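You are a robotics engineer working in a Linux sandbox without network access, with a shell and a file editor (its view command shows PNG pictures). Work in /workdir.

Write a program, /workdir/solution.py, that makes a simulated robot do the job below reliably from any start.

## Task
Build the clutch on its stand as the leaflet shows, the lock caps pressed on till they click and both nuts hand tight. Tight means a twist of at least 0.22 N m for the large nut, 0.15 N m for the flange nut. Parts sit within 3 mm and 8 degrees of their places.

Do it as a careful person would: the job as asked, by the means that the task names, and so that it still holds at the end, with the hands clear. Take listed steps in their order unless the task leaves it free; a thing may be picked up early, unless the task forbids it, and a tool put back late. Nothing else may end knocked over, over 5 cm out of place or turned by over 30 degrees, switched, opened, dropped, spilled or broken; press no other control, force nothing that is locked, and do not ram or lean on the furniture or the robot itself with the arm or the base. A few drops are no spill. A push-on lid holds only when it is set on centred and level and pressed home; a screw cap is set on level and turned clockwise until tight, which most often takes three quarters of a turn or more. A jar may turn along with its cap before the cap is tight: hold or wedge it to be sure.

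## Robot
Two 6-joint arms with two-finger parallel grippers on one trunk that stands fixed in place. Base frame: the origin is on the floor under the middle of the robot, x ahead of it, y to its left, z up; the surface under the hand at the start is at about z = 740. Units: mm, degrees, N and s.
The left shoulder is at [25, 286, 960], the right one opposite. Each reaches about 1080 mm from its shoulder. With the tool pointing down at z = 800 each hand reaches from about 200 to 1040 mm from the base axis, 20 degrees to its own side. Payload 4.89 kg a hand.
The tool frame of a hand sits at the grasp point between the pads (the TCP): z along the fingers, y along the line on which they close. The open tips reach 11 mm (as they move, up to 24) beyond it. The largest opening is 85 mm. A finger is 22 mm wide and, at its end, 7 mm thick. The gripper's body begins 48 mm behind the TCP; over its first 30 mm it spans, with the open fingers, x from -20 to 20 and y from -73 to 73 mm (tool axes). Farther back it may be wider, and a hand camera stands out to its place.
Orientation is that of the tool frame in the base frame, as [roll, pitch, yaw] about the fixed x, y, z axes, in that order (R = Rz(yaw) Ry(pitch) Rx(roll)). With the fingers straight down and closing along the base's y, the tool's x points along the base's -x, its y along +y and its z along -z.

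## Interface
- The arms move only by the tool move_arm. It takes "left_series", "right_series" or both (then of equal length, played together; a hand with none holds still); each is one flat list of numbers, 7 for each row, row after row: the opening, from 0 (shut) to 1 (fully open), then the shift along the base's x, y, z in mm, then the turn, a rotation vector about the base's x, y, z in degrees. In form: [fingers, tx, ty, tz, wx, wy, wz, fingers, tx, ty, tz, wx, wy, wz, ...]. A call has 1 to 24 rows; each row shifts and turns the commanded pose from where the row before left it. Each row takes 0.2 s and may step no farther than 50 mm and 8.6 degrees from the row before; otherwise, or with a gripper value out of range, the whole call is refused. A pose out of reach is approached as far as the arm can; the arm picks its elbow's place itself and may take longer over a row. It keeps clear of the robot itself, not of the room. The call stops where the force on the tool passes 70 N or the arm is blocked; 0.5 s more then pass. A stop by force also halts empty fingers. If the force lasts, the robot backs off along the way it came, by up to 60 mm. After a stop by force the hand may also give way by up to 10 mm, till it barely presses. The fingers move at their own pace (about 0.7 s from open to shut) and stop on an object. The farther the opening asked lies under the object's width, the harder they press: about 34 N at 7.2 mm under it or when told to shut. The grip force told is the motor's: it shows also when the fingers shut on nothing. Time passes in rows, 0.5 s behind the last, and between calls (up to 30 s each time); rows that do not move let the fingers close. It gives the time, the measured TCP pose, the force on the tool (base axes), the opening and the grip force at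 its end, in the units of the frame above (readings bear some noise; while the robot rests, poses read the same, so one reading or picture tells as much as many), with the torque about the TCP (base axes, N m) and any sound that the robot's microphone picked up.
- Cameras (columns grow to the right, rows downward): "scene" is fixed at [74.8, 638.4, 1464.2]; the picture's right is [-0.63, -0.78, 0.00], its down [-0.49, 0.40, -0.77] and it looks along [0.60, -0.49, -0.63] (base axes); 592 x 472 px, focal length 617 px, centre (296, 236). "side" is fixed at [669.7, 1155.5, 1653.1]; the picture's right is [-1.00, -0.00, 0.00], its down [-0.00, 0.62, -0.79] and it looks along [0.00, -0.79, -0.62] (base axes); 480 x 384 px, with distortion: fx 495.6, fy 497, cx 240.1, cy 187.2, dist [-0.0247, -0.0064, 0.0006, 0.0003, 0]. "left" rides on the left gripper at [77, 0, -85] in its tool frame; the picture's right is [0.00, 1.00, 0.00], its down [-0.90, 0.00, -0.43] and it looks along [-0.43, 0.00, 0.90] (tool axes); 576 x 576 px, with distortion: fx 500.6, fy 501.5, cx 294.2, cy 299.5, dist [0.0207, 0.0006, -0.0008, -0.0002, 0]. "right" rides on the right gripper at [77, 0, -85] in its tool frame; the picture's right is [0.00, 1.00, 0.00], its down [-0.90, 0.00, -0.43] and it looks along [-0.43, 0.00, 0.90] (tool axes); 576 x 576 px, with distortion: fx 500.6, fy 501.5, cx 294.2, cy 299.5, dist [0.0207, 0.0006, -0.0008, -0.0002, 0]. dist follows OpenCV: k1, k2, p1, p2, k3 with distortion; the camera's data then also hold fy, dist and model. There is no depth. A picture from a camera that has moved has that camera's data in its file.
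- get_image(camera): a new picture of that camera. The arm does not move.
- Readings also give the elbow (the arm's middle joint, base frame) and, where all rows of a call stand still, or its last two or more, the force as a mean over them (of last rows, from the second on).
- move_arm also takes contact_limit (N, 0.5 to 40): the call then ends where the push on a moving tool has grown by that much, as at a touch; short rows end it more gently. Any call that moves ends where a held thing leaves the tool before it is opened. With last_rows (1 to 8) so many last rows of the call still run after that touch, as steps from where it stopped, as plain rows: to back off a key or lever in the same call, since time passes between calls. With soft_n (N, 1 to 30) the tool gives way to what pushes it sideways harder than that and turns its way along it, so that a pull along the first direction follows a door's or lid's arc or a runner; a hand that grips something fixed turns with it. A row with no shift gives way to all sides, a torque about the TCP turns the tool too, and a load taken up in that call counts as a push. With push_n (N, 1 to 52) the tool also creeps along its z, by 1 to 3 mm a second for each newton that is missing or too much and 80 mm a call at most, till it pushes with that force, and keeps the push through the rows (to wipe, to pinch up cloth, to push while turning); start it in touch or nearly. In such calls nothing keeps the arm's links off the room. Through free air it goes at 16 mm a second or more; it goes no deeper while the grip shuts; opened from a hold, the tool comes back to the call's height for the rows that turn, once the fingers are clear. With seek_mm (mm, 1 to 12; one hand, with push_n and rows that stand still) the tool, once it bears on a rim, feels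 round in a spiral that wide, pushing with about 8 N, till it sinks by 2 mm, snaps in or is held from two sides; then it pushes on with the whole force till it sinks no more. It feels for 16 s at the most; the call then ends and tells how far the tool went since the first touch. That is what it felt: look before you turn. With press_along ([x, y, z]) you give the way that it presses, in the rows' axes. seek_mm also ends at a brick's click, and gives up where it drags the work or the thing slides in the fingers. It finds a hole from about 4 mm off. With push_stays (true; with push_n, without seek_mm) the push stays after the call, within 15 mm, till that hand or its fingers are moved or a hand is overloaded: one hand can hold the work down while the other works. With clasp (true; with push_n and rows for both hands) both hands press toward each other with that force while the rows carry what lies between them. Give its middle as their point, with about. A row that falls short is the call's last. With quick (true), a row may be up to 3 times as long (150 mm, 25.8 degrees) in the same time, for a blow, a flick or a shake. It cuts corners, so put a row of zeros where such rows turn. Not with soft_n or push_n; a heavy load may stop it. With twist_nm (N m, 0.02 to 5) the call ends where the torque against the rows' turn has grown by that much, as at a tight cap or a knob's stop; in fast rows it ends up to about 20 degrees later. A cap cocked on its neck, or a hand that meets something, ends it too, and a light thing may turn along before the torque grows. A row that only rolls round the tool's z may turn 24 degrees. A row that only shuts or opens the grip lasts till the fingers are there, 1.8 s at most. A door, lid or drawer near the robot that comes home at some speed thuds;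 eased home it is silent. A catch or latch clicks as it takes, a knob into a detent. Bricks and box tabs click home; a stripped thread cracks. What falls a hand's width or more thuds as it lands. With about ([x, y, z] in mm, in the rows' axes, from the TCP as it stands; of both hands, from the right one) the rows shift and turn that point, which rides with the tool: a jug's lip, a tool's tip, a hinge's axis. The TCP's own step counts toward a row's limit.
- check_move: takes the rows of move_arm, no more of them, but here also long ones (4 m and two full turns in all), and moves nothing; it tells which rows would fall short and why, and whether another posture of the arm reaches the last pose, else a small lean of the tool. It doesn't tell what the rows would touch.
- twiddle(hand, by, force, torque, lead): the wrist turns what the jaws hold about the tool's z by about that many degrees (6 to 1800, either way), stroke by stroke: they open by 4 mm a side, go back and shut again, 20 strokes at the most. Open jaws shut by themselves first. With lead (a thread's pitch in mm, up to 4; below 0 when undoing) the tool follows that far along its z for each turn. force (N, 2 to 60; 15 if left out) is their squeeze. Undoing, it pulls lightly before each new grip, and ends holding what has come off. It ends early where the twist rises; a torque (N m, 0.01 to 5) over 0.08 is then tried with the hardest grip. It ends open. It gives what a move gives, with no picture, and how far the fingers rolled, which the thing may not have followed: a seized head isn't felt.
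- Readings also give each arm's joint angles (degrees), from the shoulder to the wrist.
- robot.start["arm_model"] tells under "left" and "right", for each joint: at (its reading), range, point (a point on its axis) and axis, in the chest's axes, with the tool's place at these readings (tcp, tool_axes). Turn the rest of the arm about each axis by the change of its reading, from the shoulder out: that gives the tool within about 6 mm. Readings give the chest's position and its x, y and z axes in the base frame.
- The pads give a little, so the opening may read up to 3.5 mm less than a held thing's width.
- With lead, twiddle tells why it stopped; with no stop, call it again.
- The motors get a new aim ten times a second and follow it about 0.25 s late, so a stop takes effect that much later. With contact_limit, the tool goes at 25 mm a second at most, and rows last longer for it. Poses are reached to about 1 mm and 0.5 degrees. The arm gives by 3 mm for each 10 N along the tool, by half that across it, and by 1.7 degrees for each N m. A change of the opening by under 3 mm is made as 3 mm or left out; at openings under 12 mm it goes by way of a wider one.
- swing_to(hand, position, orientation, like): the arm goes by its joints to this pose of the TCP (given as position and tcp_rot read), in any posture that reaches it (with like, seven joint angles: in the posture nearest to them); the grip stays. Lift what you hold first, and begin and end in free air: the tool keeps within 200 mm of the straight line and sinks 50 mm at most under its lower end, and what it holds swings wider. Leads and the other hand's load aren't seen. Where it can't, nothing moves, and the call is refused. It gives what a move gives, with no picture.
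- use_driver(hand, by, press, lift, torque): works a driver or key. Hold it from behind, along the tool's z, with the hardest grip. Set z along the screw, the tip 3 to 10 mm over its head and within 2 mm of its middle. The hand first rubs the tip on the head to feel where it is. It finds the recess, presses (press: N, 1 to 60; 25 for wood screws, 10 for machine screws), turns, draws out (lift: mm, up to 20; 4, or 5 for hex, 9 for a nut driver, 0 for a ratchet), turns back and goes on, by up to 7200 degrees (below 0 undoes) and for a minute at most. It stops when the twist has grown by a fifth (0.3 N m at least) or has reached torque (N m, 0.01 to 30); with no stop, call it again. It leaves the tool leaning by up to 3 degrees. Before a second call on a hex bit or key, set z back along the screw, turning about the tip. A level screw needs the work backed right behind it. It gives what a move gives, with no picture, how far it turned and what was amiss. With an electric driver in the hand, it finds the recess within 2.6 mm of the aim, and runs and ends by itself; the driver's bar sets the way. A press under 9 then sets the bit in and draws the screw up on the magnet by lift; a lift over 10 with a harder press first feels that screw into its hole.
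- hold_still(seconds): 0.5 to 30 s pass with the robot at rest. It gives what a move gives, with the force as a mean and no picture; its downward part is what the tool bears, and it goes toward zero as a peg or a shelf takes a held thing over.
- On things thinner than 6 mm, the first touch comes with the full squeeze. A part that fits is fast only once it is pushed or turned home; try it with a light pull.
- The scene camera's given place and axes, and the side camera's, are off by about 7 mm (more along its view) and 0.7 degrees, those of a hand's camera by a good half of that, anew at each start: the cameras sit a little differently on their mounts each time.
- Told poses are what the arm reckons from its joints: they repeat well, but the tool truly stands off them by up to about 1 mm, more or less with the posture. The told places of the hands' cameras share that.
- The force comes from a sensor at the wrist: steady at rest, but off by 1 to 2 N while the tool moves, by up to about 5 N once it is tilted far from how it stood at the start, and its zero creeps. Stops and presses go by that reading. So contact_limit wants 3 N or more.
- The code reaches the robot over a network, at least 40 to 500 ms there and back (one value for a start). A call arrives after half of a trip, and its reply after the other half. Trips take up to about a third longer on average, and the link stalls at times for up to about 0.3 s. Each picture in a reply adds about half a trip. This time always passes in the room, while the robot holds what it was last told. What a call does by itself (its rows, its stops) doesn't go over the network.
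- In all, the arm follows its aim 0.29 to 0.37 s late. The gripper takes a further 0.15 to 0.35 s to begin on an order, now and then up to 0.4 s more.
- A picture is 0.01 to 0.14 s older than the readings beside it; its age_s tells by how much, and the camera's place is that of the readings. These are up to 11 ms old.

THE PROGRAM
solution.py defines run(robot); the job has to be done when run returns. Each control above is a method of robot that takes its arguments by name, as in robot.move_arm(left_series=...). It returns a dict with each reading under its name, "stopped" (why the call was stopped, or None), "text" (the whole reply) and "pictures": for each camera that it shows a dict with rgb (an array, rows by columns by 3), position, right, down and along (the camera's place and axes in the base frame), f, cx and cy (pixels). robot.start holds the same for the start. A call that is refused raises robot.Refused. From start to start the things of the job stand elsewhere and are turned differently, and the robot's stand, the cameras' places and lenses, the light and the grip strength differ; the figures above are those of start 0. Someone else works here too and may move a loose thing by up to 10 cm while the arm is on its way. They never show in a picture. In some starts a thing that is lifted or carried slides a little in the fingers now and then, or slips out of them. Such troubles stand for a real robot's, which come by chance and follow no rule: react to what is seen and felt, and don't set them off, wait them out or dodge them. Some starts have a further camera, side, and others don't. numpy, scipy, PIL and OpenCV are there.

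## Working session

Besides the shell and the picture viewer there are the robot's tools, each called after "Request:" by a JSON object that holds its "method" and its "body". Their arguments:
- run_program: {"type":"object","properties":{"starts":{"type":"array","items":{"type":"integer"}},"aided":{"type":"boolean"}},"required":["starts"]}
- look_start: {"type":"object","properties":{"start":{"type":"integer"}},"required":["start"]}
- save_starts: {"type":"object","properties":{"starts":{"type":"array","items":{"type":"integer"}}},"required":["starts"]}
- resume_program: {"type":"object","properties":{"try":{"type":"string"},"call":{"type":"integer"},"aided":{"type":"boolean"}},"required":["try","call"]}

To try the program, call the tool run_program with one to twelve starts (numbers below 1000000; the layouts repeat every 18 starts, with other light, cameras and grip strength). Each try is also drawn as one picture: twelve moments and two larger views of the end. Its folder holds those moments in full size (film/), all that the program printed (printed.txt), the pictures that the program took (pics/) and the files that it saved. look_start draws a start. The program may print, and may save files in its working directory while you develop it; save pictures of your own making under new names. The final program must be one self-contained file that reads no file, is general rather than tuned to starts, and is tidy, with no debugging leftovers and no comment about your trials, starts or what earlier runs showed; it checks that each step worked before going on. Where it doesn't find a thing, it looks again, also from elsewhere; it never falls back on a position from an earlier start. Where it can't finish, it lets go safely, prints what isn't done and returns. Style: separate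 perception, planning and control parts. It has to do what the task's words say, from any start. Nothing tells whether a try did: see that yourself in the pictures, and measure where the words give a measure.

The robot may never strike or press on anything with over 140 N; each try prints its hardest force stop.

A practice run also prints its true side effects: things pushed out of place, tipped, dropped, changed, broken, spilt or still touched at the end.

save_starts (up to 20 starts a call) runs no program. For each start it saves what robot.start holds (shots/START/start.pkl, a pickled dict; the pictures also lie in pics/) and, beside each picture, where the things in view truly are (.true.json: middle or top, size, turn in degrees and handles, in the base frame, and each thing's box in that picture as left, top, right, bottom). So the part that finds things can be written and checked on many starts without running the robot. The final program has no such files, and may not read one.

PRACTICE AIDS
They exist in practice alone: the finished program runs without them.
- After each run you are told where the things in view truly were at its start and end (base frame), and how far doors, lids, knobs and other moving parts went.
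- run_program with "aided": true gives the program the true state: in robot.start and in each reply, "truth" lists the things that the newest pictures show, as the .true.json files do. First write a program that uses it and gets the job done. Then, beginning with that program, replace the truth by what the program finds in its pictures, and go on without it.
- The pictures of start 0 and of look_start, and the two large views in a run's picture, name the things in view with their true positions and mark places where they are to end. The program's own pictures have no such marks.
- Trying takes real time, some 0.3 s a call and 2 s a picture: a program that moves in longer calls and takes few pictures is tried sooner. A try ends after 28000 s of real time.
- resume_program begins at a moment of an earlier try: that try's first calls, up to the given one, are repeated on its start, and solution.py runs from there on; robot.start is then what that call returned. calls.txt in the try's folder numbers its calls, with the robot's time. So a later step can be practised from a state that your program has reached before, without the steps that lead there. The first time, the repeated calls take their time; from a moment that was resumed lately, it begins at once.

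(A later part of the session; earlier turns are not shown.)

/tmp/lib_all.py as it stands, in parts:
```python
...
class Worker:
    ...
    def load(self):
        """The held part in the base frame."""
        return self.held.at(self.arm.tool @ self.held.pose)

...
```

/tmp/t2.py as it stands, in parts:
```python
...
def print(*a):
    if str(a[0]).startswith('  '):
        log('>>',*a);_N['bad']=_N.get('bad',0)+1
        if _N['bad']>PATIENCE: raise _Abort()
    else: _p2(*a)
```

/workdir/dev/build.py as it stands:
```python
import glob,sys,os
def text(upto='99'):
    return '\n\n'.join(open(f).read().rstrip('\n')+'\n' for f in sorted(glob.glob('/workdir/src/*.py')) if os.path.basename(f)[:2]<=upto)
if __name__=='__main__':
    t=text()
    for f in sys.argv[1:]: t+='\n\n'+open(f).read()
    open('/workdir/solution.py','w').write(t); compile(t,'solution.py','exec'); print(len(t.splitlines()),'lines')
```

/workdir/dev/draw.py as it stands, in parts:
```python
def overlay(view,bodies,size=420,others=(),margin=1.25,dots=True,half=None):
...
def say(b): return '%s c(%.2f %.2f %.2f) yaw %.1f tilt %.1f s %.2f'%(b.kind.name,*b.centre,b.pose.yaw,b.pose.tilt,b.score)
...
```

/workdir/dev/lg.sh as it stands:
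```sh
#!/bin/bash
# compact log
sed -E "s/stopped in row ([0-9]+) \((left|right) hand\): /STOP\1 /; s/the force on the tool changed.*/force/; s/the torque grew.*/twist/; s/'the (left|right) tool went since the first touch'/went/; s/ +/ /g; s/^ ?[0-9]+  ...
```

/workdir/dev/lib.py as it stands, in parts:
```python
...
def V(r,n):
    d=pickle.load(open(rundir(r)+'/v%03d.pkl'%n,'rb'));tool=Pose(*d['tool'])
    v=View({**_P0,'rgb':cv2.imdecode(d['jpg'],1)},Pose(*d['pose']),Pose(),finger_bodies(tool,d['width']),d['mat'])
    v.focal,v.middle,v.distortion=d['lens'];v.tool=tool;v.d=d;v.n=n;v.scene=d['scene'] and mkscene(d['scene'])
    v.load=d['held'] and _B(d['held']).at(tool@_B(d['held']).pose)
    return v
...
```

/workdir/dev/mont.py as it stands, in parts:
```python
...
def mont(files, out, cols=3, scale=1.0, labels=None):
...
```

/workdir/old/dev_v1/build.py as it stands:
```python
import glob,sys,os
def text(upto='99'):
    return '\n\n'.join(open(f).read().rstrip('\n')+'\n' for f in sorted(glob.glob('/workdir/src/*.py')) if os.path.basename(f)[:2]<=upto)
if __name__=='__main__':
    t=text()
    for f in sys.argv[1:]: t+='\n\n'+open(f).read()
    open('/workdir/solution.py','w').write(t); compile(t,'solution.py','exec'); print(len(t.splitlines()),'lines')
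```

Request:
{"method": "run_program", "body": {"starts": [87,88,89,90,91,92,93,94,95,96,97,98]}}

```text
start 87: the program ran to its end; ended at 1499 s after 651 calls; force stops 0; side effects: none; picture: runs/040_start87/film.png
truly, at the start (base frame, mm): clutch stand middle [580.0, 8.0, 787.0], turned -21.0 degrees; drive plate middle [711.0, 198.0, 777.0], turned -88.0 degrees; clutch drum middle [705.0, 342.0, 771.0], turned -88.0 degrees; retaining ring middle [576.0, 403.0, 754.0], turned 1.0 degrees; brass spacer middle [620.0, 138.0, 756.0], turned 58.0 degrees; thick washer middle [528.0, 223.0, 761.0], turned -88.0 degrees; clutch shoe middle [668.0, -194.0, 762.0], turned -7.0 degrees; rubber damper middle [501.0, -387.0, 755.0], turned -103.0 degrees; clutch spring middle [570.0, -196.0, 753.0], turned 139.0 degrees; clutch shoe middle [569.0, -330.0, 762.0], turned 22.0 degrees; rubber damper middle [709.0, -267.0, 755.0], turned 50.0 degrees; clutch spring middle [769.0, -287.0, 747.0], turned 169.0 degrees; clutch shoe middle [727.0, -404.0, 762.0], turned -136.0 degrees; rubber damper middle [603.0, -441.0, 755.0], turned 129.0 degrees; clutch spring middle [436.0, -371.0, 744.0], turned 106.0 degrees; large nut middle [587.0, 257.0, 754.0], turned 18.0 degrees
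truly, at the end (base frame, mm): clutch stand middle [581.0, 8.0, 787.0], turned -21.0 degrees; drive plate middle [581.0, 8.0, 788.0], turned -124.0 degrees; clutch drum middle [580.0, 8.0, 798.0], turned -123.0 degrees; retaining ring middle [581.0, 8.0, 799.0], turned -124.0 degrees; brass spacer middle [581.0, 8.0, 795.0], turned 31.0 degrees; thick washer middle [581.0, 8.0, 822.0], turned -125.0 degrees; clutch shoe middle [545.0, 14.0, 790.0], turned 168.0 degrees; rubber damper middle [584.0, 51.0, 783.0], turned -33.0 degrees; clutch spring middle [572.0, 32.0, 799.0], turned -162.0 degrees; clutch shoe middle [593.0, -26.0, 790.0], turned -72.0 degrees; rubber damper middle [616.0, -16.0, 783.0], turned 64.0 degrees; clutch spring middle [563.0, -12.0, 799.0], turned -41.0 degrees; clutch shoe middle [603.0, 36.0, 790.0], turned 48.0 degrees; clutch spring middle [605.0, 4.0, 799.0], turned 80.0 degrees; large nut middle [581.0, 8.0, 782.0], turned -146.0 degrees; flange nut middle [581.0, 8.0, 830.0], turned -143.0 degrees
done: drive plate
  tight at 0.38 N m
done: large nut
done: damper
done: damper
done: damper
done: shoe
done: shoe
done: shoe
done: spring
  laying the spring down anew
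  the fingers met something on their way to the spring
  laying the spring down anew
done: spring
done: spring
done: retaining ring
done: lock cap
done: lock cap
done: lock cap
done: spacer
done: drum
done: washer
  tight at 0.29 N m
done: flange nut
the clutch is built

start 88: the program ran to its end; ended at 1634 s after 648 calls; force stops 0; side effects: none; picture: runs/040_start88/film.png
truly, at the start (base frame, mm): clutch stand middle [477.0, -26.0, 787.0], turned 17.0 degrees; drive plate middle [595.0, 254.0, 777.0], turned -97.0 degrees; clutch drum middle [641.0, 402.0, 771.0], turned -162.0 degrees; retaining ring middle [439.0, 448.0, 754.0], turned -84.0 degrees; brass spacer middle [552.0, 105.0, 747.0], turned 7.0 degrees; thick washer middle [418.0, 307.0, 761.0], turned -97.0 degrees; clutch shoe middle [531.0, -181.0, 762.0], turned -108.0 degrees; rubber damper middle [354.0, -133.0, 746.0], turned -116.0 degrees; clutch spring middle [626.0, -153.0, 753.0], turned -128.0 degrees; clutch shoe middle [352.0, -232.0, 762.0], turned 143.0 degrees; rubber damper middle [661.0, -278.0, 746.0], turned -144.0 degrees; clutch spring middle [588.0, -307.0, 753.0], turned 174.0 degrees; clutch shoe middle [587.0, -389.0, 762.0], turned -157.0 degrees; rubber damper middle [522.0, -410.0, 755.0], turned -115.0 degrees; clutch spring middle [362.0, -364.0, 753.0], turned 115.0 degrees; large nut middle [455.0, 342.0, 754.0], turned 49.0 degrees
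truly, at the end (base frame, mm): clutch stand middle [477.0, -26.0, 787.0], turned 17.0 degrees; drive plate middle [478.0, -26.0, 788.0], turned -123.0 degrees; clutch drum middle [477.0, -26.0, 798.0], turned 117.0 degrees; retaining ring middle [478.0, -26.0, 799.0], turned -123.0 degrees; brass spacer middle [477.0, -26.0, 795.0], turned -24.0 degrees; thick washer middle [477.0, -26.0, 822.0], turned -143.0 degrees; clutch shoe middle [490.0, -59.0, 790.0], turned -71.0 degrees; clutch spring middle [462.0, -45.0, 799.0], turned -40.0 degrees; clutch shoe middle [500.0, 2.0, 790.0], turned 49.0 degrees; clutch spring middle [469.0, -2.0, 799.0], turned -161.0 degrees; clutch shoe middle [443.0, -20.0, 790.0], turned 169.0 degrees; large nut middle [477.0, -26.0, 782.0], turned 137.0 degrees; flange nut middle [477.0, -26.0, 830.0], turned -143.0 degrees; lock cap middle [463.0, -67.0, 801.0], turned 43.0 degrees; drum parts board middle [522.0, 335.0, 754.0], turned -97.0 degrees; shoe parts board middle [500.0, -280.0, 751.0], turned -90.0 degrees
done: drive plate
  tight at 0.41 N m
done: large nut
done: damper
done: damper
done: damper
done: shoe
done: shoe
done: shoe
done: spring
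done: spring
done: spring
done: retaining ring
done: lock cap
done: lock cap
  laying the lock cap down anew
  laying the lock cap down anew
done: lock cap
done: spacer
done: drum
done: washer
  tight at 0.25 N m
done: flange nut
the clutch is built

start 89: the program ran to its end; ended at 1444 s after 660 calls; force stops 0; side effects: none; picture: runs/040_start89/film.png
truly, at the start (base frame, mm): clutch stand middle [689.0, -13.0, 787.0], turned -5.0 degrees; drive plate middle [682.0, 248.0, 777.0], turned -90.0 degrees; clutch drum middle [691.0, 416.0, 771.0], turned -166.0 degrees; retaining ring middle [468.0, 405.0, 754.0], turned -24.0 degrees; brass spacer middle [575.0, 215.0, 756.0], turned -90.0 degrees; thick washer middle [500.0, 280.0, 761.0], turned -90.0 degrees; clutch shoe middle [760.0, -191.0, 762.0], turned 92.0 degrees; rubber damper middle [686.0, -172.0, 755.0], turned -80.0 degrees; clutch spring middle [633.0, -171.0, 753.0], turned -11.0 degrees; clutch shoe middle [686.0, -273.0, 762.0], turned -90.0 degrees; rubber damper middle [768.0, -322.0, 746.0], turned -109.0 degrees; clutch spring middle [456.0, -326.0, 753.0], turned 57.0 degrees; clutch shoe middle [668.0, -430.0, 761.0], turned -150.0 degrees; rubber damper middle [590.0, -381.0, 755.0], turned -72.0 degrees; clutch spring middle [467.0, -434.0, 747.0], turned -127.0 degrees; large nut middle [575.0, 280.0, 754.0], turned -90.0 degrees
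truly, at the end (base frame, mm): clutch stand middle [689.0, -13.0, 787.0], turned -5.0 degrees; drive plate middle [689.0, -13.0, 788.0], turned -131.0 degrees; clutch drum middle [689.0, -13.0, 798.0], turned 172.0 degrees; retaining ring middle [690.0, -13.0, 799.0], turned -11.0 degrees; brass spacer middle [689.0, -13.0, 795.0], turned -116.0 degrees; thick washer middle [689.0, -13.0, 822.0], turned -129.0 degrees; clutch shoe middle [697.0, -47.0, 790.0], turned -78.0 degrees; clutch spring middle [685.0, 12.0, 799.0], turned 11.0 degrees; clutch shoe middle [655.0, -3.0, 790.0], turned 162.0 degrees; clutch spring middle [712.0, -21.0, 799.0], turned 72.0 degrees; clutch shoe middle [715.0, 11.0, 790.0], turned 42.0 degrees; clutch spring middle [671.0, -30.0, 799.0], turned 131.0 degrees; large nut middle [689.0, -13.0, 782.0], turned 32.0 degrees; flange nut middle [689.0, -13.0, 830.0], turned -91.0 degrees; lock cap middle [733.0, -12.0, 801.0], turned 90.0 degrees; lock cap middle [668.0, -52.0, 801.0], turned -3.0 degrees
done: drive plate
  tight at 0.38 N m
done: large nut
done: damper
done: damper
done: damper
done: shoe
  laying the shoe down anew
done: shoe
done: shoe
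done: spring
done: spring
done: spring
done: retaining ring
done: lock cap
done: lock cap
  laying the lock cap down anew
done: lock cap
done: spacer
done: drum
done: washer
  laying the flange nut down anew
  tight at 0.26 N m
done: flange nut
the clutch is built

start 90: the program ran to its end; ended at 1394 s after 642 calls; force stops 0; side effects: none; picture: runs/040_start90/film.png
truly, at the start (base frame, mm): clutch stand middle [687.0, -1.0, 787.0], turned -152.0 degrees; drive plate middle [782.0, 248.0, 777.0], turned -90.0 degrees; clutch drum middle [807.0, 406.0, 771.0], turned -166.0 degrees; retaining ring middle [641.0, 469.0, 753.0], turned 105.0 degrees; brass spacer middle [653.0, 130.0, 747.0], turned 169.0 degrees; thick washer middle [600.0, 280.0, 761.0], turned -90.0 degrees; clutch shoe middle [865.0, -162.0, 760.0], turned 56.0 degrees; rubber damper middle [581.0, -130.0, 746.0], turned 93.0 degrees; clutch spring middle [580.0, -351.0, 753.0], turned 173.0 degrees; clutch shoe middle [610.0, -263.0, 762.0], turned -126.0 degrees; rubber damper middle [717.0, -233.0, 755.0], turned -18.0 degrees; clutch spring middle [869.0, -277.0, 747.0], turned 29.0 degrees; clutch shoe middle [801.0, -409.0, 762.0], turned 53.0 degrees; rubber damper middle [711.0, -435.0, 746.0], turned 107.0 degrees; clutch spring middle [655.0, -131.0, 744.0], turned -164.0 degrees; large nut middle [686.0, 354.0, 754.0], turned -57.0 degrees
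truly, at the end (base frame, mm): clutch stand middle [688.0, -1.0, 787.0], turned -152.0 degrees; drive plate middle [688.0, -1.0, 788.0], turned -120.0 degrees; clutch drum middle [688.0, -1.0, 798.0], turned 120.0 degrees; retaining ring middle [688.0, -1.0, 799.0], turned 0.0 degrees; brass spacer middle [687.0, -1.0, 795.0], turned 139.0 degrees; thick washer middle [687.0, -1.0, 822.0], turned -121.0 degrees; clutch shoe middle [709.0, 28.0, 790.0], turned 53.0 degrees; clutch spring middle [679.0, 21.0, 799.0], turned 22.0 degrees; clutch shoe middle [653.0, 2.0, 790.0], turned 173.0 degrees; clutch shoe middle [703.0, -34.0, 790.0], turned -67.0 degrees; clutch spring middle [714.0, -5.0, 799.0], turned 83.0 degrees; large nut middle [688.0, -1.0, 782.0], turned 33.0 degrees; flange nut middle [688.0, -1.0, 830.0], turned -83.0 degrees; lock cap middle [658.0, 30.0, 801.0], turned -37.0 degrees; lock cap middle [676.0, -43.0, 801.0], turned 41.0 degrees; drum parts board middle [700.0, 320.0, 754.0], turned -90.0 degrees
done: drive plate
  tight at 0.39 N m
done: large nut
done: damper
done: damper
done: damper
done: shoe
done: shoe
done: shoe
done: spring
  laying the spring down anew
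done: spring
done: spring
done: retaining ring
done: lock cap
done: lock cap
done: lock cap
done: spacer
done: drum
done: washer
  tight at 0.26 N m
done: flange nut
the clutch is built

start 91: the program ran to its end; ended at 1383 s after 627 calls; force stops 0; side effects: none; picture: runs/040_start91/film.png
truly, at the start (base frame, mm): clutch stand middle [578.0, -24.0, 787.0], turned -17.0 degrees; drive plate middle [629.0, 244.0, 777.0], turned -91.0 degrees; clutch drum middle [714.0, 390.0, 770.0], turned -173.0 degrees; retaining ring middle [417.0, 456.0, 752.0], turned 40.0 degrees; brass spacer middle [576.0, 136.0, 747.0], turned 40.0 degrees; thick washer middle [448.0, 278.0, 761.0], turned -91.0 degrees; clutch shoe middle [636.0, -188.0, 762.0], turned -90.0 degrees; clutch spring middle [405.0, -429.0, 744.0], turned 10.0 degrees; clutch shoe middle [606.0, -271.0, 762.0], turned -166.0 degrees; clutch spring middle [465.0, -253.0, 755.0], turned -4.0 degrees; clutch shoe middle [636.0, -358.0, 762.0], turned -90.0 degrees; rubber damper middle [608.0, -407.0, 755.0], turned 169.0 degrees; clutch spring middle [378.0, -289.0, 744.0], turned 71.0 degrees; large nut middle [555.0, 235.0, 754.0], turned 90.0 degrees; flange nut middle [469.0, 229.0, 755.0], turned 14.0 degrees; lock cap middle [530.0, -429.0, 745.0], turned -87.0 degrees
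truly, at the end (base frame, mm): clutch stand middle [578.0, -24.0, 787.0], turned -17.0 degrees; drive plate middle [578.0, -24.0, 788.0], turned -123.0 degrees; clutch drum middle [578.0, -24.0, 798.0], turned 115.0 degrees; retaining ring middle [578.0, -24.0, 799.0], turned -124.0 degrees; brass spacer middle [578.0, -24.0, 795.0], turned 18.0 degrees; thick washer middle [578.0, -24.0, 822.0], turned -138.0 degrees; clutch shoe middle [591.0, -58.0, 790.0], turned -71.0 degrees; clutch shoe middle [542.0, -19.0, 790.0], turned 169.0 degrees; clutch spring middle [570.0, 0.0, 799.0], turned -161.0 degrees; clutch shoe middle [600.0, 4.0, 790.0], turned 49.0 degrees; clutch spring middle [561.0, -44.0, 799.0], turned 138.0 degrees; large nut middle [578.0, -24.0, 782.0], turned -148.0 degrees; flange nut middle [578.0, -24.0, 830.0], turned 156.0 degrees; lock cap middle [563.0, -65.0, 801.0], turned 31.0 degrees; drum parts board middle [548.0, 317.0, 754.0], turned -91.0 degrees; shoe parts board middle [550.0, -280.0, 751.0], turned -90.0 degrees
done: drive plate
  tight at 0.41 N m
done: large nut
done: damper
done: damper
done: damper
done: shoe
done: shoe
done: shoe
done: spring
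done: spring
done: spring
done: retaining ring
done: lock cap
done: lock cap
done: lock cap
done: spacer
done: drum
done: washer
  tight at 0.28 N m
done: flange nut
the clutch is built

start 92: the program ran to its end; ended at 1610 s after 622 calls; force stops 0; side effects: none; picture: runs/040_start92/film.png
truly, at the start (base frame, mm): clutch stand middle [549.0, -54.0, 787.0], turned -73.0 degrees; drive plate middle [632.0, 198.0, 777.0], turned -90.0 degrees; clutch drum middle [662.0, 361.0, 771.0], turned -114.0 degrees; retaining ring middle [480.0, 377.0, 754.0], turned 57.0 degrees; brass spacer middle [619.0, 68.0, 747.0], turned 68.0 degrees; thick washer middle [450.0, 230.0, 761.0], turned -90.0 degrees; clutch shoe middle [636.0, -238.0, 762.0], turned -90.0 degrees; rubber damper middle [690.0, -181.0, 746.0], turned -67.0 degrees; clutch spring middle [494.0, -469.0, 753.0], turned 33.0 degrees; clutch shoe middle [670.0, -296.0, 762.0], turned 83.0 degrees; rubber damper middle [538.0, -269.0, 755.0], turned -124.0 degrees; clutch spring middle [572.0, -338.0, 753.0], turned -107.0 degrees; clutch shoe middle [625.0, -507.0, 753.0], turned -104.0 degrees; rubber damper middle [616.0, -428.0, 755.0], turned -25.0 degrees; clutch spring middle [421.0, -193.0, 753.0], turned -142.0 degrees; large nut middle [532.0, 193.0, 754.0], turned -35.0 degrees
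truly, at the end (base frame, mm): clutch stand middle [548.0, -54.0, 787.0], turned -73.0 degrees; drive plate middle [548.0, -54.0, 788.0], turned -109.0 degrees; clutch drum middle [549.0, -54.0, 798.0], turned -169.0 degrees; retaining ring middle [548.0, -54.0, 799.0], turned 10.0 degrees; brass spacer middle [548.0, -54.0, 795.0], turned 56.0 degrees; thick washer middle [549.0, -55.0, 822.0], turned -118.0 degrees; clutch shoe middle [512.0, -57.0, 790.0], turned -177.0 degrees; rubber damper middle [589.0, -69.0, 783.0], turned -123.0 degrees; clutch spring middle [536.0, -78.0, 799.0], turned 153.0 degrees; clutch shoe middle [569.0, -83.0, 790.0], turned -57.0 degrees; rubber damper middle [516.0, -82.0, 783.0], turned -103.0 degrees; clutch spring middle [573.0, -52.0, 799.0], turned -88.0 degrees; clutch shoe middle [563.0, -22.0, 790.0], turned 63.0 degrees; rubber damper middle [540.0, -12.0, 783.0], turned 42.0 degrees; clutch spring middle [534.0, -33.0, 799.0], turned -146.0 degrees; large nut middle [548.0, -54.0, 782.0], turned 151.0 degrees
done: drive plate
  tight at 0.38 N m
done: large nut
done: damper
done: damper
done: damper
done: shoe
done: shoe
done: shoe
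done: spring
done: spring
done: spring
done: retaining ring
done: lock cap
done: lock cap
done: lock cap
done: spacer
done: drum
done: washer
  tight at 0.24 N m
done: flange nut
the clutch is built

start 93: the program ran to its end; ended at 1732 s after 722 calls; force stops 0; side effects: none; picture: runs/040_start93/film.png
truly, at the start (base frame, mm): clutch stand middle [789.0, -57.0, 787.0], turned -149.0 degrees; drive plate middle [785.0, 146.0, 777.0], turned -89.0 degrees; clutch drum middle [781.0, 290.0, 771.0], turned -89.0 degrees; retaining ring middle [568.0, 331.0, 753.0], turned -2.0 degrees; brass spacer middle [678.0, 110.0, 756.0], turned -89.0 degrees; thick washer middle [602.0, 174.0, 761.0], turned -89.0 degrees; clutch shoe middle [533.0, -401.0, 759.0], turned 164.0 degrees; rubber damper middle [606.0, -247.0, 755.0], turned -57.0 degrees; clutch spring middle [761.0, -290.0, 753.0], turned 0.0 degrees; clutch shoe middle [781.0, -392.0, 762.0], turned -63.0 degrees; rubber damper middle [831.0, -332.0, 755.0], turned -67.0 degrees; clutch spring middle [590.0, -304.0, 753.0], turned 45.0 degrees; clutch shoe middle [754.0, -530.0, 761.0], turned 17.0 degrees; rubber damper middle [823.0, -480.0, 755.0], turned 16.0 degrees; clutch spring middle [682.0, -509.0, 753.0], turned 172.0 degrees; large nut middle [684.0, 304.0, 754.0], turned 11.0 degrees
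truly, at the end (base frame, mm): clutch stand middle [789.0, -57.0, 787.0], turned -149.0 degrees; drive plate middle [789.0, -56.0, 788.0], turned -109.0 degrees; clutch drum middle [788.0, -57.0, 798.0], turned -109.0 degrees; retaining ring middle [788.0, -56.0, 799.0], turned -109.0 degrees; thick washer middle [789.0, -57.0, 822.0], turned 10.0 degrees; clutch shoe middle [753.0, -60.0, 790.0], turned -176.0 degrees; clutch spring middle [777.0, -80.0, 799.0], turned -26.0 degrees; clutch shoe middle [809.0, -85.0, 790.0], turned -56.0 degrees; clutch spring middle [774.0, -35.0, 799.0], turned 34.0 degrees; clutch shoe middle [803.0, -24.0, 790.0], turned 64.0 degrees; clutch spring middle [813.0, -55.0, 799.0], turned -85.0 degrees; large nut middle [789.0, -57.0, 782.0], turned 153.0 degrees; flange nut middle [789.0, -57.0, 830.0], turned 96.0 degrees; lock cap middle [784.0, -99.0, 801.0], turned 118.0 degrees; lock cap middle [753.0, -31.0, 801.0], turned 102.0 degrees; shoe parts board middle [700.0, -380.0, 751.0], turned -90.0 degrees
done: drive plate
  tight at 0.37 N m
done: large nut
done: damper
done: damper
done: damper
done: shoe
done: shoe
  the shoe has slipped from the fingers
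done: shoe
done: spring
done: spring
done: spring
done: retaining ring
done: lock cap
done: lock cap
  the lock cap has shifted in the fingers
done: lock cap
done: spacer
  the drum has slipped from the fingers
done: drum
  the washer has slipped from the fingers
  the washer does not sit right
done: washer
  tight at 0.28 N m
done: flange nut
the clutch is built

start 94: the program ran to its end; ended at 1296 s after 620 calls; force stops 0; side effects: none; picture: runs/040_start94/film.png
truly, at the start (base frame, mm): clutch stand middle [623.0, 21.0, 787.0], turned -6.0 degrees; drive plate middle [648.0, 246.0, 777.0], turned -91.0 degrees; clutch drum middle [652.0, 390.0, 771.0], turned -91.0 degrees; retaining ring middle [523.0, 478.0, 752.0], turned 88.0 degrees; brass spacer middle [520.0, 146.0, 747.0], turned -16.0 degrees; thick washer middle [467.0, 282.0, 761.0], turned -91.0 degrees; clutch shoe middle [623.0, -340.0, 762.0], turned 131.0 degrees; rubber damper middle [386.0, -298.0, 746.0], turned 15.0 degrees; clutch spring middle [403.0, -364.0, 753.0], turned 111.0 degrees; clutch shoe middle [531.0, -280.0, 762.0], turned -174.0 degrees; rubber damper middle [714.0, -248.0, 746.0], turned 125.0 degrees; clutch spring middle [441.0, -312.0, 753.0], turned 178.0 degrees; clutch shoe middle [576.0, -455.0, 758.0], turned 173.0 degrees; rubber damper middle [677.0, -467.0, 746.0], turned -8.0 degrees; clutch spring middle [413.0, -154.0, 753.0], turned -13.0 degrees; large nut middle [541.0, 245.0, 754.0], turned 175.0 degrees
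truly, at the end (base frame, mm): clutch stand middle [623.0, 21.0, 787.0], turned -6.0 degrees; drive plate middle [623.0, 21.0, 788.0], turned -126.0 degrees; clutch drum middle [622.0, 21.0, 798.0], turned -125.0 degrees; retaining ring middle [622.0, 21.0, 799.0], turned -6.0 degrees; brass spacer middle [623.0, 21.0, 795.0], turned -32.0 degrees; thick washer middle [623.0, 21.0, 822.0], turned -131.0 degrees; clutch shoe middle [647.0, 48.0, 790.0], turned 46.0 degrees; clutch spring middle [605.0, 2.0, 799.0], turned 136.0 degrees; clutch shoe middle [634.0, -13.0, 790.0], turned -74.0 degrees; rubber damper middle [583.0, 4.0, 783.0], turned 152.0 degrees; clutch spring middle [647.0, 15.0, 799.0], turned -103.0 degrees; clutch shoe middle [588.0, 29.0, 790.0], turned 166.0 degrees; rubber damper middle [657.0, -4.0, 783.0], turned 14.0 degrees; clutch spring middle [616.0, 46.0, 799.0], turned 18.0 degrees; large nut middle [623.0, 21.0, 782.0], turned 31.0 degrees; flange nut middle [623.0, 21.0, 830.0], turned -72.0 degrees
done: drive plate
  tight at 0.44 N m
done: large nut
done: damper
done: damper
done: damper
done: shoe
done: shoe
done: shoe
done: spring
done: spring
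done: spring
done: retaining ring
done: lock cap
done: lock cap
done: lock cap
done: spacer
done: drum
done: washer
  tight at 0.27 N m
done: flange nut
the clutch is built

start 95: the program ran to its end; ended at 1480 s after 509 calls; force stops 0; side effects: none; picture: runs/040_start95/film.png
truly, at the start (base frame, mm): clutch stand middle [603.0, -29.0, 787.0], turned 90.0 degrees; drive plate middle [740.0, 197.0, 777.0], turned -92.0 degrees; clutch drum middle [745.0, 341.0, 771.0], turned -92.0 degrees; retaining ring middle [597.0, 427.0, 752.0], turned 119.0 degrees; brass spacer middle [629.0, 78.0, 747.0], turned -62.0 degrees; thick washer middle [559.0, 234.0, 761.0], turned -92.0 degrees; clutch shoe middle [781.0, -242.0, 762.0], turned 170.0 degrees; rubber damper middle [640.0, -436.0, 755.0], turned -96.0 degrees; clutch spring middle [628.0, -202.0, 753.0], turned 145.0 degrees; clutch shoe middle [693.0, -275.0, 762.0], turned -122.0 degrees; rubber damper middle [578.0, -247.0, 755.0], turned 84.0 degrees; clutch spring middle [553.0, -339.0, 753.0], turned 31.0 degrees; clutch shoe middle [723.0, -437.0, 762.0], turned -45.0 degrees; rubber damper middle [645.0, -410.0, 755.0], turned -90.0 degrees; clutch spring middle [482.0, -348.0, 747.0], turned 129.0 degrees; large nut middle [584.0, 280.0, 754.0], turned 134.0 degrees
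truly, at the end (base frame, mm): clutch stand middle [603.0, -29.0, 787.0], turned 90.0 degrees; drive plate middle [603.0, -29.0, 788.0], turned -131.0 degrees; clutch drum middle [745.0, 341.0, 771.0], turned -92.0 degrees; retaining ring middle [597.0, 427.0, 752.0], turned 119.0 degrees; brass spacer middle [629.0, 78.0, 747.0], turned -62.0 degrees; thick washer middle [559.0, 234.0, 761.0], turned -92.0 degrees; clutch shoe middle [612.0, -63.0, 790.0], turned -78.0 degrees; clutch spring middle [628.0, -202.0, 753.0], turned 145.0 degrees; clutch shoe middle [569.0, -18.0, 790.0], turned 162.0 degrees; rubber damper middle [636.0, -57.0, 783.0], turned 154.0 degrees; clutch spring middle [553.0, -339.0, 753.0], turned 31.0 degrees; clutch shoe middle [596.0, -125.0, 759.0], turned 12.0 degrees; clutch spring middle [482.0, -348.0, 747.0], turned 129.0 degrees; large nut middle [603.0, -29.0, 782.0], turned -153.0 degrees; flange nut middle [594.0, 180.0, 755.0], turned -7.0 degrees; lock cap middle [569.0, -175.0, 745.0], turned -157.0 degrees
done: drive plate
  tight at 0.43 N m
done: large nut
done: damper
done: damper
done: damper
  the shoe has slipped from the fingers
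done: shoe
done: shoe
cannot go on: Unfinished('no shoe is to be seen')
not done: shoe, spring, spring, spring, retaining ring, lock cap, lock cap, lock cap, spacer, drum, washer, flange nut

start 96: the program ran to its end; ended at 1536 s after 664 calls; force stops 0; side effects: none; picture: runs/040_start96/film.png
truly, at the start (base frame, mm): clutch stand middle [691.0, 38.0, 787.0], turned -177.0 degrees; drive plate middle [732.0, 248.0, 777.0], turned -90.0 degrees; clutch drum middle [764.0, 408.0, 771.0], turned 98.0 degrees; retaining ring middle [547.0, 463.0, 754.0], turned 112.0 degrees; brass spacer middle [600.0, 149.0, 747.0], turned -129.0 degrees; thick washer middle [550.0, 280.0, 761.0], turned -90.0 degrees; clutch shoe middle [774.0, -179.0, 762.0], turned 83.0 degrees; rubber damper middle [825.0, -383.0, 746.0], turned -19.0 degrees; clutch spring middle [558.0, -364.0, 753.0], turned 74.0 degrees; clutch shoe middle [697.0, -270.0, 762.0], turned 70.0 degrees; rubber damper middle [518.0, -315.0, 755.0], turned 75.0 degrees; clutch spring middle [503.0, -250.0, 753.0], turned -91.0 degrees; clutch shoe middle [736.0, -358.0, 762.0], turned -90.0 degrees; rubber damper middle [722.0, -396.0, 755.0], turned 92.0 degrees; clutch spring middle [639.0, -403.0, 753.0], turned -115.0 degrees; large nut middle [551.0, 285.0, 754.0], turned -145.0 degrees
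truly, at the end (base frame, mm): clutch stand middle [691.0, 38.0, 787.0], turned -177.0 degrees; drive plate middle [692.0, 39.0, 788.0], turned -110.0 degrees; clutch drum middle [691.0, 38.0, 798.0], turned 69.0 degrees; retaining ring middle [692.0, 38.0, 799.0], turned 10.0 degrees; brass spacer middle [691.0, 38.0, 795.0], turned -149.0 degrees; thick washer middle [691.0, 38.0, 822.0], turned -178.0 degrees; clutch shoe middle [707.0, 71.0, 790.0], turned 63.0 degrees; clutch spring middle [717.0, 40.0, 799.0], turned 94.0 degrees; clutch shoe middle [712.0, 9.0, 790.0], turned -58.0 degrees; clutch spring middle [678.0, 61.0, 799.0], turned -147.0 degrees; clutch shoe middle [656.0, 36.0, 790.0], turned -177.0 degrees; clutch spring middle [680.0, 15.0, 799.0], turned -28.0 degrees; large nut middle [691.0, 38.0, 782.0], turned -28.0 degrees; flange nut middle [691.0, 38.0, 830.0], turned 46.0 degrees; lock cap middle [686.0, -5.0, 801.0], turned -85.0 degrees; drum parts board middle [650.0, 320.0, 754.0], turned -90.0 degrees
done: drive plate
  laying the washer down anew
  the fingers did not close on the washer
  laying the washer down anew
  tight at 0.35 N m
done: large nut
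done: damper
done: damper
done: damper
done: shoe
done: shoe
done: shoe
done: spring
done: spring
done: spring
done: retaining ring
done: lock cap
done: lock cap
done: lock cap
done: spacer
done: drum
done: washer
  tight at 0.27 N m
done: flange nut
the clutch is built

start 97: the program ran to its end; ended at 1459 s after 630 calls; force stops 0; side effects: none; picture: runs/040_start97/film.png
truly, at the start (base frame, mm): clutch stand middle [797.0, 25.0, 787.0], turned 46.0 degrees; drive plate middle [858.0, 240.0, 777.0], turned -92.0 degrees; clutch drum middle [941.0, 388.0, 771.0], turned -4.0 degrees; retaining ring middle [743.0, 465.0, 753.0], turned -49.0 degrees; brass spacer middle [750.0, 210.0, 756.0], turned -92.0 degrees; thick washer middle [678.0, 277.0, 761.0], turned -92.0 degrees; clutch shoe middle [863.0, -160.0, 762.0], turned 139.0 degrees; rubber damper middle [636.0, -258.0, 746.0], turned -111.0 degrees; clutch spring middle [692.0, -422.0, 744.0], turned 1.0 degrees; clutch shoe middle [873.0, -273.0, 762.0], turned -145.0 degrees; rubber damper middle [682.0, -219.0, 755.0], turned -1.0 degrees; clutch spring middle [726.0, -250.0, 753.0], turned -109.0 degrees; clutch shoe middle [869.0, -355.0, 762.0], turned 92.0 degrees; clutch spring middle [777.0, -408.0, 753.0], turned 113.0 degrees; large nut middle [738.0, 343.0, 754.0], turned 109.0 degrees; flange nut middle [670.0, 189.0, 755.0], turned 167.0 degrees
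truly, at the end (base frame, mm): clutch stand middle [797.0, 24.0, 787.0], turned 46.0 degrees; drive plate middle [797.0, 25.0, 788.0], turned -105.0 degrees; clutch drum middle [797.0, 25.0, 798.0], turned -44.0 degrees; retaining ring middle [797.0, 25.0, 799.0], turned -105.0 degrees; brass spacer middle [797.0, 25.0, 795.0], turned -101.0 degrees; thick washer middle [797.0, 25.0, 822.0], turned -119.0 degrees; clutch shoe middle [810.0, 58.0, 790.0], turned 68.0 degrees; clutch spring middle [822.0, 29.0, 799.0], turned 96.0 degrees; clutch shoe middle [820.0, -3.0, 790.0], turned -52.0 degrees; clutch spring middle [782.0, 45.0, 799.0], turned -142.0 degrees; clutch shoe middle [762.0, 19.0, 790.0], turned -172.0 degrees; clutch spring middle [787.0, 1.0, 799.0], turned 157.0 degrees; large nut middle [797.0, 24.0, 782.0], turned -133.0 degrees; flange nut middle [797.0, 24.0, 830.0], turned -81.0 degrees; lock cap middle [760.0, 48.0, 801.0], turned -93.0 degrees; lock cap middle [796.0, -19.0, 801.0], turned -90.0 degrees
done: drive plate
  tight at 0.38 N m
done: large nut
done: damper
  the damper is not where it was
done: damper
done: damper
done: shoe
done: shoe
done: shoe
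done: spring
done: spring
done: spring
done: retaining ring
done: lock cap
done: lock cap
done: lock cap
done: spacer
done: drum
done: washer
  tight at 0.29 N m
done: flange nut
the clutch is built

start 98: the program ran to its end; ended at 1562 s after 669 calls; force stops 0; side effects: none; picture: runs/040_start98/film.png
truly, at the start (base frame, mm): clutch stand middle [606.0, -114.0, 787.0], turned 57.0 degrees; drive plate middle [629.0, 161.0, 777.0], turned -84.0 degrees; clutch drum middle [614.0, 304.0, 771.0], turned -84.0 degrees; retaining ring middle [448.0, 329.0, 754.0], turned 160.0 degrees; brass spacer middle [516.0, 28.0, 747.0], turned -85.0 degrees; thick washer middle [445.0, 174.0, 761.0], turned -84.0 degrees; clutch shoe middle [636.0, -288.0, 762.0], turned -90.0 degrees; rubber damper middle [447.0, -232.0, 746.0], turned 30.0 degrees; clutch spring middle [571.0, -264.0, 753.0], turned 85.0 degrees; clutch shoe middle [616.0, -377.0, 762.0], turned -102.0 degrees; rubber damper middle [424.0, -406.0, 755.0], turned 57.0 degrees; clutch spring middle [418.0, -351.0, 753.0], turned 141.0 degrees; clutch shoe middle [636.0, -458.0, 762.0], turned -90.0 degrees; rubber damper middle [643.0, -530.0, 746.0], turned -20.0 degrees; clutch spring middle [475.0, -497.0, 753.0], turned 29.0 degrees; large nut middle [706.0, 195.0, 752.0], turned -21.0 degrees
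truly, at the end (base frame, mm): clutch stand middle [606.0, -114.0, 787.0], turned 57.0 degrees; drive plate middle [606.0, -114.0, 788.0], turned -67.0 degrees; clutch drum middle [606.0, -114.0, 798.0], turned -126.0 degrees; retaining ring middle [606.0, -114.0, 799.0], turned 173.0 degrees; brass spacer middle [606.0, -114.0, 795.0], turned -105.0 degrees; thick washer middle [606.0, -114.0, 822.0], turned -120.0 degrees; clutch shoe middle [641.0, -121.0, 790.0], turned -15.0 degrees; rubber damper middle [571.0, -89.0, 783.0], turned -86.0 degrees; clutch spring middle [624.0, -95.0, 799.0], turned 136.0 degrees; clutch shoe middle [582.0, -141.0, 790.0], turned -134.0 degrees; rubber damper middle [646.0, -97.0, 783.0], turned 102.0 degrees; clutch spring middle [613.0, -139.0, 799.0], turned 18.0 degrees; clutch shoe middle [595.0, -80.0, 790.0], turned 106.0 degrees; clutch spring middle [582.0, -108.0, 799.0], turned -104.0 degrees; large nut middle [606.0, -114.0, 782.0], turned 78.0 degrees; flange nut middle [606.0, -114.0, 830.0], turned -28.0 degrees
done: drive plate
  tight at 0.40 N m
done: large nut
done: damper
done: damper
done: damper
done: shoe
done: shoe
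done: shoe
  the spring is not where it was
done: spring
  the fingers did not close on the spring
done: spring
done: spring
done: retaining ring
done: lock cap
done: lock cap
  laying the lock cap down anew
done: lock cap
done: spacer
done: drum
done: washer
  tight at 0.26 N m
done: flange nut
the clutch is built
```

View /workdir/runs/040_start95/film.png

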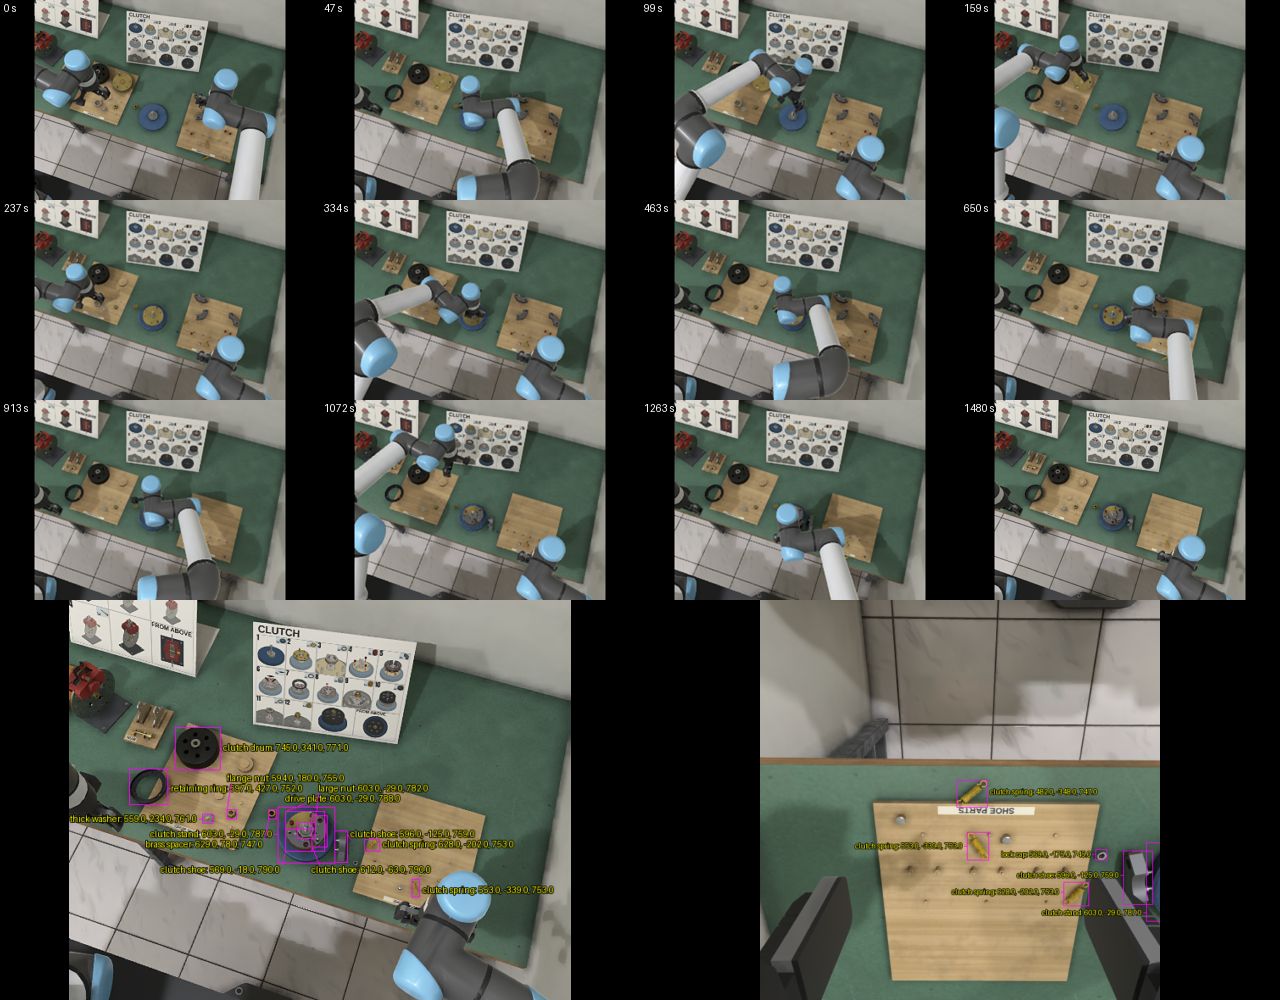

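```bash
cd /workdir; mkdir -p old; cp solution.py old/solution_040.py; ls runs/040_start95/pics | wc -l; grep -n -i "left the tool" runs/040_start95/calls.txt | cut -c1-200; cat dev/draw.py | head -40; cat dev/ed.py
```

```text
378
def overlay(view,bodies,size=420,others=(),margin=1.25,dots=True,half=None):
    b=bodies[0]; c=view.project(b.centre); h=half or max(12,b.shape.radius*view.scale(b.centre)*margin); k=size/(2*h)
    M=np.array([[k,0,size/2-k*c[0]],[0,k,size/2-k*c[1]]])
    im=cv2.warpAffine(view.rgb[:,:,::-1],M,(size,size),flags=cv2.INTER_CUBIC)
    if dots:
      for b in bodies:
        o=Outline(view,b,[x for x in others if x is not b])
        if len(o.points)==0: continue
        px,_=o.drawn(b.pose);_,off,cl=o.match(b.pose,2.0)
        for q,d,c_ in zip(px@M[:,:2].T+M[:,2],off,cl):
            cv2.circle(im,(int(q[0]*8),int(q[1]*8)),8,(0,255,0) if abs(d)<1 and c_>.4 else (255,0,255),-1,cv2.LINE_AA,3)
    return im
def whole(view,bodies):
    im=view.rgb[:,:,::-1].copy()
    for b in bodies:
        o=Outline(view,b)
        if len(o.points)==0: continue
        for q in o.drawn(b.pose)[0]: im[int(round(q[1])),int(round(q[0]))]=(255,0,255)
        c=view.project(b.centre);cv2.putText(im,'%s %.2f'%(b.kind.name,b.score),(int(c[0])+8,int(c[1])-8),0,.4,(255,255,255))
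    return im
def say(b): return '%s c(%.2f %.2f %.2f) yaw %.1f tilt %.1f s %.2f'%(b.kind.name,*b.centre,b.pose.yaw,b.pose.tilt,b.score)
def edge_report(b,views,reach=2.5,others=()):
    rows=[]
    for v in views:
        o=Outline(v,b,others)
        if len(o.points)<3: continue
        n,w=o.planes(b.pose,reach);m=dot(n,b.pose@o.points-v.pose.p);nl=n@b.pose.R
        out=np.cross(o.tangents,Z);vert=abs(o.tangents[:,2])>.9;out[vert]=unit(flat(o.points[vert]))
        rows.append(np.c_[np.round(dot(o.points,out),1),np.where(vert,-1,np.round(o.points[:,2],1)),dot(nl,out),nl[:,2],m,w/o.weights])
    A=np.vstack(rows)
    for k in np.unique(A[:,:2],axis=0):
        a=A[(A[:,:2]==k).all(1)]
        if len(a)<25: continue
        x=least_squares(lambda x:np.r_[(a[:,2:4]@x+a[:,4])*np.sqrt(a[:,5]),x*.1],[0,0],loss='cauchy',f_scale=.5)
        print('   r %.1f z %.1f -> r %.2f z %.2f  n %d clar %.2f med %.2f'%(*k,*(k+x.x),len(a),a[:,5].mean(),np.median(abs(a[:,2:4]@x.x+a[:,4]))))
def sub(f,a,b):
    f='/workdir/src/'+f if '/' not in f else f
    t=open(f).read();assert t.count(a)==1,(f,t.count(a),a);open(f,'w').write(t.replace(a,b))
def cut(f,a,b,new):
    f='/workdir/src/'+f if '/' not in f else f
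    t=open(f).read();i=t.index(a);j=t.index(b,i) if b else len(t);open(f,'w').write(t[:i]+new+t[j:])
```

```bash
cd /workdir; python3 - <<'E'
import json,glob
for f in sorted(glob.glob('shots/0/pics/*.true.json'))[:2]:
    d=json.load(open(f));d=d if isinstance(d,list) else d.get('things',d)
    for t in d:
        if 'clutch shoe' in str(t): print(t);break
E
W=150 dev/lg.sh 039_start79 | awk '/STEP 2 /{f=1} f' | head -60; head -3 runs/040_start95/calls.txt | cut -c1-200
```

```text
{'name': 'clutch shoe', 'centre': [865.0, -162.0, 760.0], 'size': [39.0, 85.0, 27.0], 'yaw': 56.0, 'tilt': 13, 'foot_top_z': [737.0, 784.0]}
{'name': 'clutch shoe', 'centre': [865.0, -162.0, 760.0], 'size': [39.0, 85.0, 27.0], 'yaw': 56.0, 'tilt': 13, 'foot_top_z': [737.0, 784.0], 'box': [408, 332, 473, 392]}
324 c147 STEP 2 damper
339 c152 rec [150, 152] damper c(911.9 -438.1 747.42) yaw 66.8 tilt 0.0 s 0.78 d [-0.06 0.24 0.76] gap -0.2
339 c152 take damper w 12 gap 10 cost 1.0 spare 3.9 lean 10 yaw -83 held [0.01 0.01 21.52]
349 c157 grip 7.0 -> 11.2 [911.95 -433.23 767.61] [-0.1 0.2 0.5]
349 c158 hold 158 s 0.53 moved [-1.05 0.08 -0. ] [-0. 0. 0.03] w 11.2
358 c162 hold 162 s 0.66 moved [-0.04 0.06 -0. ] [0. 0. -0.01] w 11.2
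358 c162 track [0.32 0.05] -0.17
363 c165 inserted [0.78 -0.51 -0.49] F [1.8 -1.6 1.7]
374 c171 track [-0.12 0.1 ] 0.07
374 c171 rec [169, 171] damper c(787.7 67.8 785.06) yaw -135.0 tilt 0.0 s 0.80 d [0.04 0.14 0.17] gap -11.0
374 c171 STEP 3 damper
383 c175 rec [173, 175] damper c(681.0 -218.6 756.05) yaw -16.9 tilt 0.0 s 0.75 d [0.24 -0.11 -0.29] gap -0.1
383 c175 take damper w 12 gap 10 cost 0.0 spare 4.0 lean 0 yaw 13 held [-0.01 -0. 21.5 ]
394 c180 grip 7.0 -> 11.2 [681.55 -218.73 778.11] [-0.4 0.3 0.2]
394 c181 hold 181 s 0.60 moved [-0.59 0.12 -0. ] [0. 0. 0.] w 11.2
401 c185 hold 185 s 0.66 moved [-0.05 0.08 -0. ] [0. 0. 0.] w 11.2
401 c185 track [0.05 -0.23] -0.10
406 c188 inserted [0.71 0.12 0.13] F [3.4 1.6 2.9]
417 c194 track [-0.13 0.14] 0.08
417 c194 rec [192, 194] damper c(763.3 -3.2 784.74) yaw -129.6 tilt 0.0 s 0.76 d [-0.27 -0.04 -0.15] gap -11.4
417 c194 STEP 4 damper
426 c198 rec [196, 198] damper c(635.5 -257.9 747.29) yaw -153.0 tilt 0.0 s 0.72 d [0.07 -0.04 0.43] gap -0.3
426 c198 take damper w 12 gap 10 cost 0.0 spare 4.0 lean 0 yaw -3 held [0.01 -0. 21.5 ]
436 c203 grip 7.0 -> 11.2 [634.85 -257.93 768.91] [0. 0.5 -0.1]
436 c204 hold 204 s 0.57 moved [-0.91 0.17 -0. ] [0. 0. -0.] w 11.2
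444 c208 hold 208 s 0.67 moved [0.01 0.06 0. ] [0. 0. -0.] w 11.2
444 c208 track [0.07 0.05] 0.04
448 c211 inserted [0.15 -0.17 -0.12] F [0.3 -0.4 1.3]
458 c217 track [-0.1 -0.13] -0.01
458 c217 rec [215, 217] damper c(836.6 11.5 784.29) yaw -113.9 tilt 0.0 s 0.78 d [-0.15 0.12 -0.6 ] gap -11.8
458 c217 STEP 5 shoe
468 c221 rec [219, 221] shoe c(869.3 -354.9 764.15) yaw 91.8 tilt 0.0 s 0.84 d [-0. 0.03 -0.47] gap 0.9
468 c221 take shoe w 31 gap 10 cost 0.0 spare 1.5 lean 0 yaw 2 held [0.57 -3.79 21.02]
476 c226 grip 21.4 -> 31.7 [870.05 -350.43 784.81] [0.2 0.7 -0.1]
476 c227 hold 227 s 0.82 moved [0.47 0.29 -0.65] [-0.22 0.11 0.28] w 31.7
483 c230 DROP shoe [-35.81 -2.29 100.81]
485 c231 >> the shoe has slipped from the fingers
496 c237 track [-0.1 -0.07] 0.08
496 c237 rec [235, 237] shoe c(759.3 20.5 800.55) yaw -176.9 tilt 11.2 s 0.85 d [-1.19 -1.68 8.46] gap 2.7
496 c237 >> the shoe does not sit right
505 c241 rec [239, 241] shoe c(759.3 20.8 800.36) yaw -176.8 tilt 11.4 s 0.85 d [0.03 0.28 -0.18] gap 2.3
505 c241 >> laying the shoe down anew
505 c241 take shoe w 31 gap 6 cost 2.7 spare 1.5 lean 5 yaw 93 held [1.45 -3.79 20.99]
514 c246 grip 21.4 -> 31.7 [753.85 20.57 822.01] [0.7 -2.7 0.5]
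514 c247 hold 247 s 0.84 moved [0.02 0.21 0.4 ] [-0.34 0.58 -0.38] w 31.7
534 c256 rec [254, 256] shoe c(676.8 58.6 755.18) yaw 165.2 tilt 0.0 s 0.79 d [-0.19 0.25 -0.49] gap 0.5
534 c256 take shoe w 31 gap 10 cost 0.3 spare 1.5 lean 0 yaw 75 held [0.57 -3.8 21.02]
546 c262 grip 21.4 -> 31.7 [673.75 61.07 776.21] [0.7 0.2 0.3]
546 c263 hold 263 s 0.84 moved [-0.3 0.27 -0.62] [-0.17 0.08 -1.31] w 31.7
552 c267 hold 267 s 0.81 moved [0.07 0.01 -0.13] [0.17 0.14 0.01] w 31.7
552 c267 track [0.04 -0.15] 0.15
557 c269 send {cl: 6} p [757.25 23.37 824.61] roll 69.7 F [0.5 -0.2 -1.2] T [0.01 0.07 0.01] w 31.7 STOP9 force
562 c270 send {'push_n': 10, 'seek_mm': 2.5} p [756.55 22.77 824.51] roll 70.5 F [1.4 0.8 -1.1] T [-0.03 0.07 -0.04] w 31.7 STOP4 it sank and bears ag
564 c272 hold 272 s 0.81 moved [0.03 -0.03 -0.1 ] [0.23 0.66 0.08] w 31.7
564 c272 track [0.08 0.08] -0.02
569 c274 send {cl: 6} p [757.25 23.27 824.81] roll 69.7 F [0.3 0.4 -1.2] T [-0.09 0.03 -0.01] w 31.7 STOP9 force
586 c275 send {'push_n': 10, 'seek_mm': 2.5} p [757.25 24.77 823.01] roll 70.5 F [8.1 -2.3 0.7] T [0.07 -0.2 -0.2 ] w 31.7 {went: [0.0, 1.2, -1.4]}
586 c275 inserted [0.18 1.24 10.34] F [8.1 -2.3 0.7]
597 c281 track [-0.09 0.06] -0.10
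597 c281 rec [279, 281] shoe c(760.7 23.3 803.11) yaw -175.1 tilt 5.8 s 0.85 d [0.19 1.11 11.02] gap 7.4
1 3.1 s move_arm
2 6.7 s move_arm
3 7.1 s get_image
```

```bash
cd /workdir; cat > /tmp/a.py <<'E'
exec(open('/workdir/dev/lib.py').read())
R=(39,79);ims=[]
for n in (389,401,403):
    v=V(R,n);sc=v.scene
    ims.append(np.uint8(255*(overlay(v,[sc.built[1]]+sc.built[2:],420,dots=False,margin=1.0)/255.)**.7))
for n in (389,401,403):
    v=V(R,n);sc=v.scene
    ims.append(np.uint8(255*(overlay(v,[sc.built[1]]+sc.built[2:],420,others=sc.built,margin=1.0)/255.)**.7))
mont(ims,'/workdir/view/a.png',3)
for b in sc.built: print(say(b))
E
dev/py /tmp/a.py
```

```text
stand c(796.00 24.73 788.34) yaw 2.3 tilt 0.0 s 0.00
drive plate c(796.03 25.10 789.70) yaw 101.6 tilt 0.0 s 0.71
large nut c(796.07 24.57 783.09) yaw 5.9 tilt 0.0 s 0.83
damper c(787.43 67.47 785.06) yaw -134.7 tilt 0.0 s 0.80
damper c(763.52 -3.53 784.74) yaw -129.3 tilt 0.0 s 0.76
damper c(836.78 11.60 784.29) yaw -113.6 tilt 0.0 s 0.78
```

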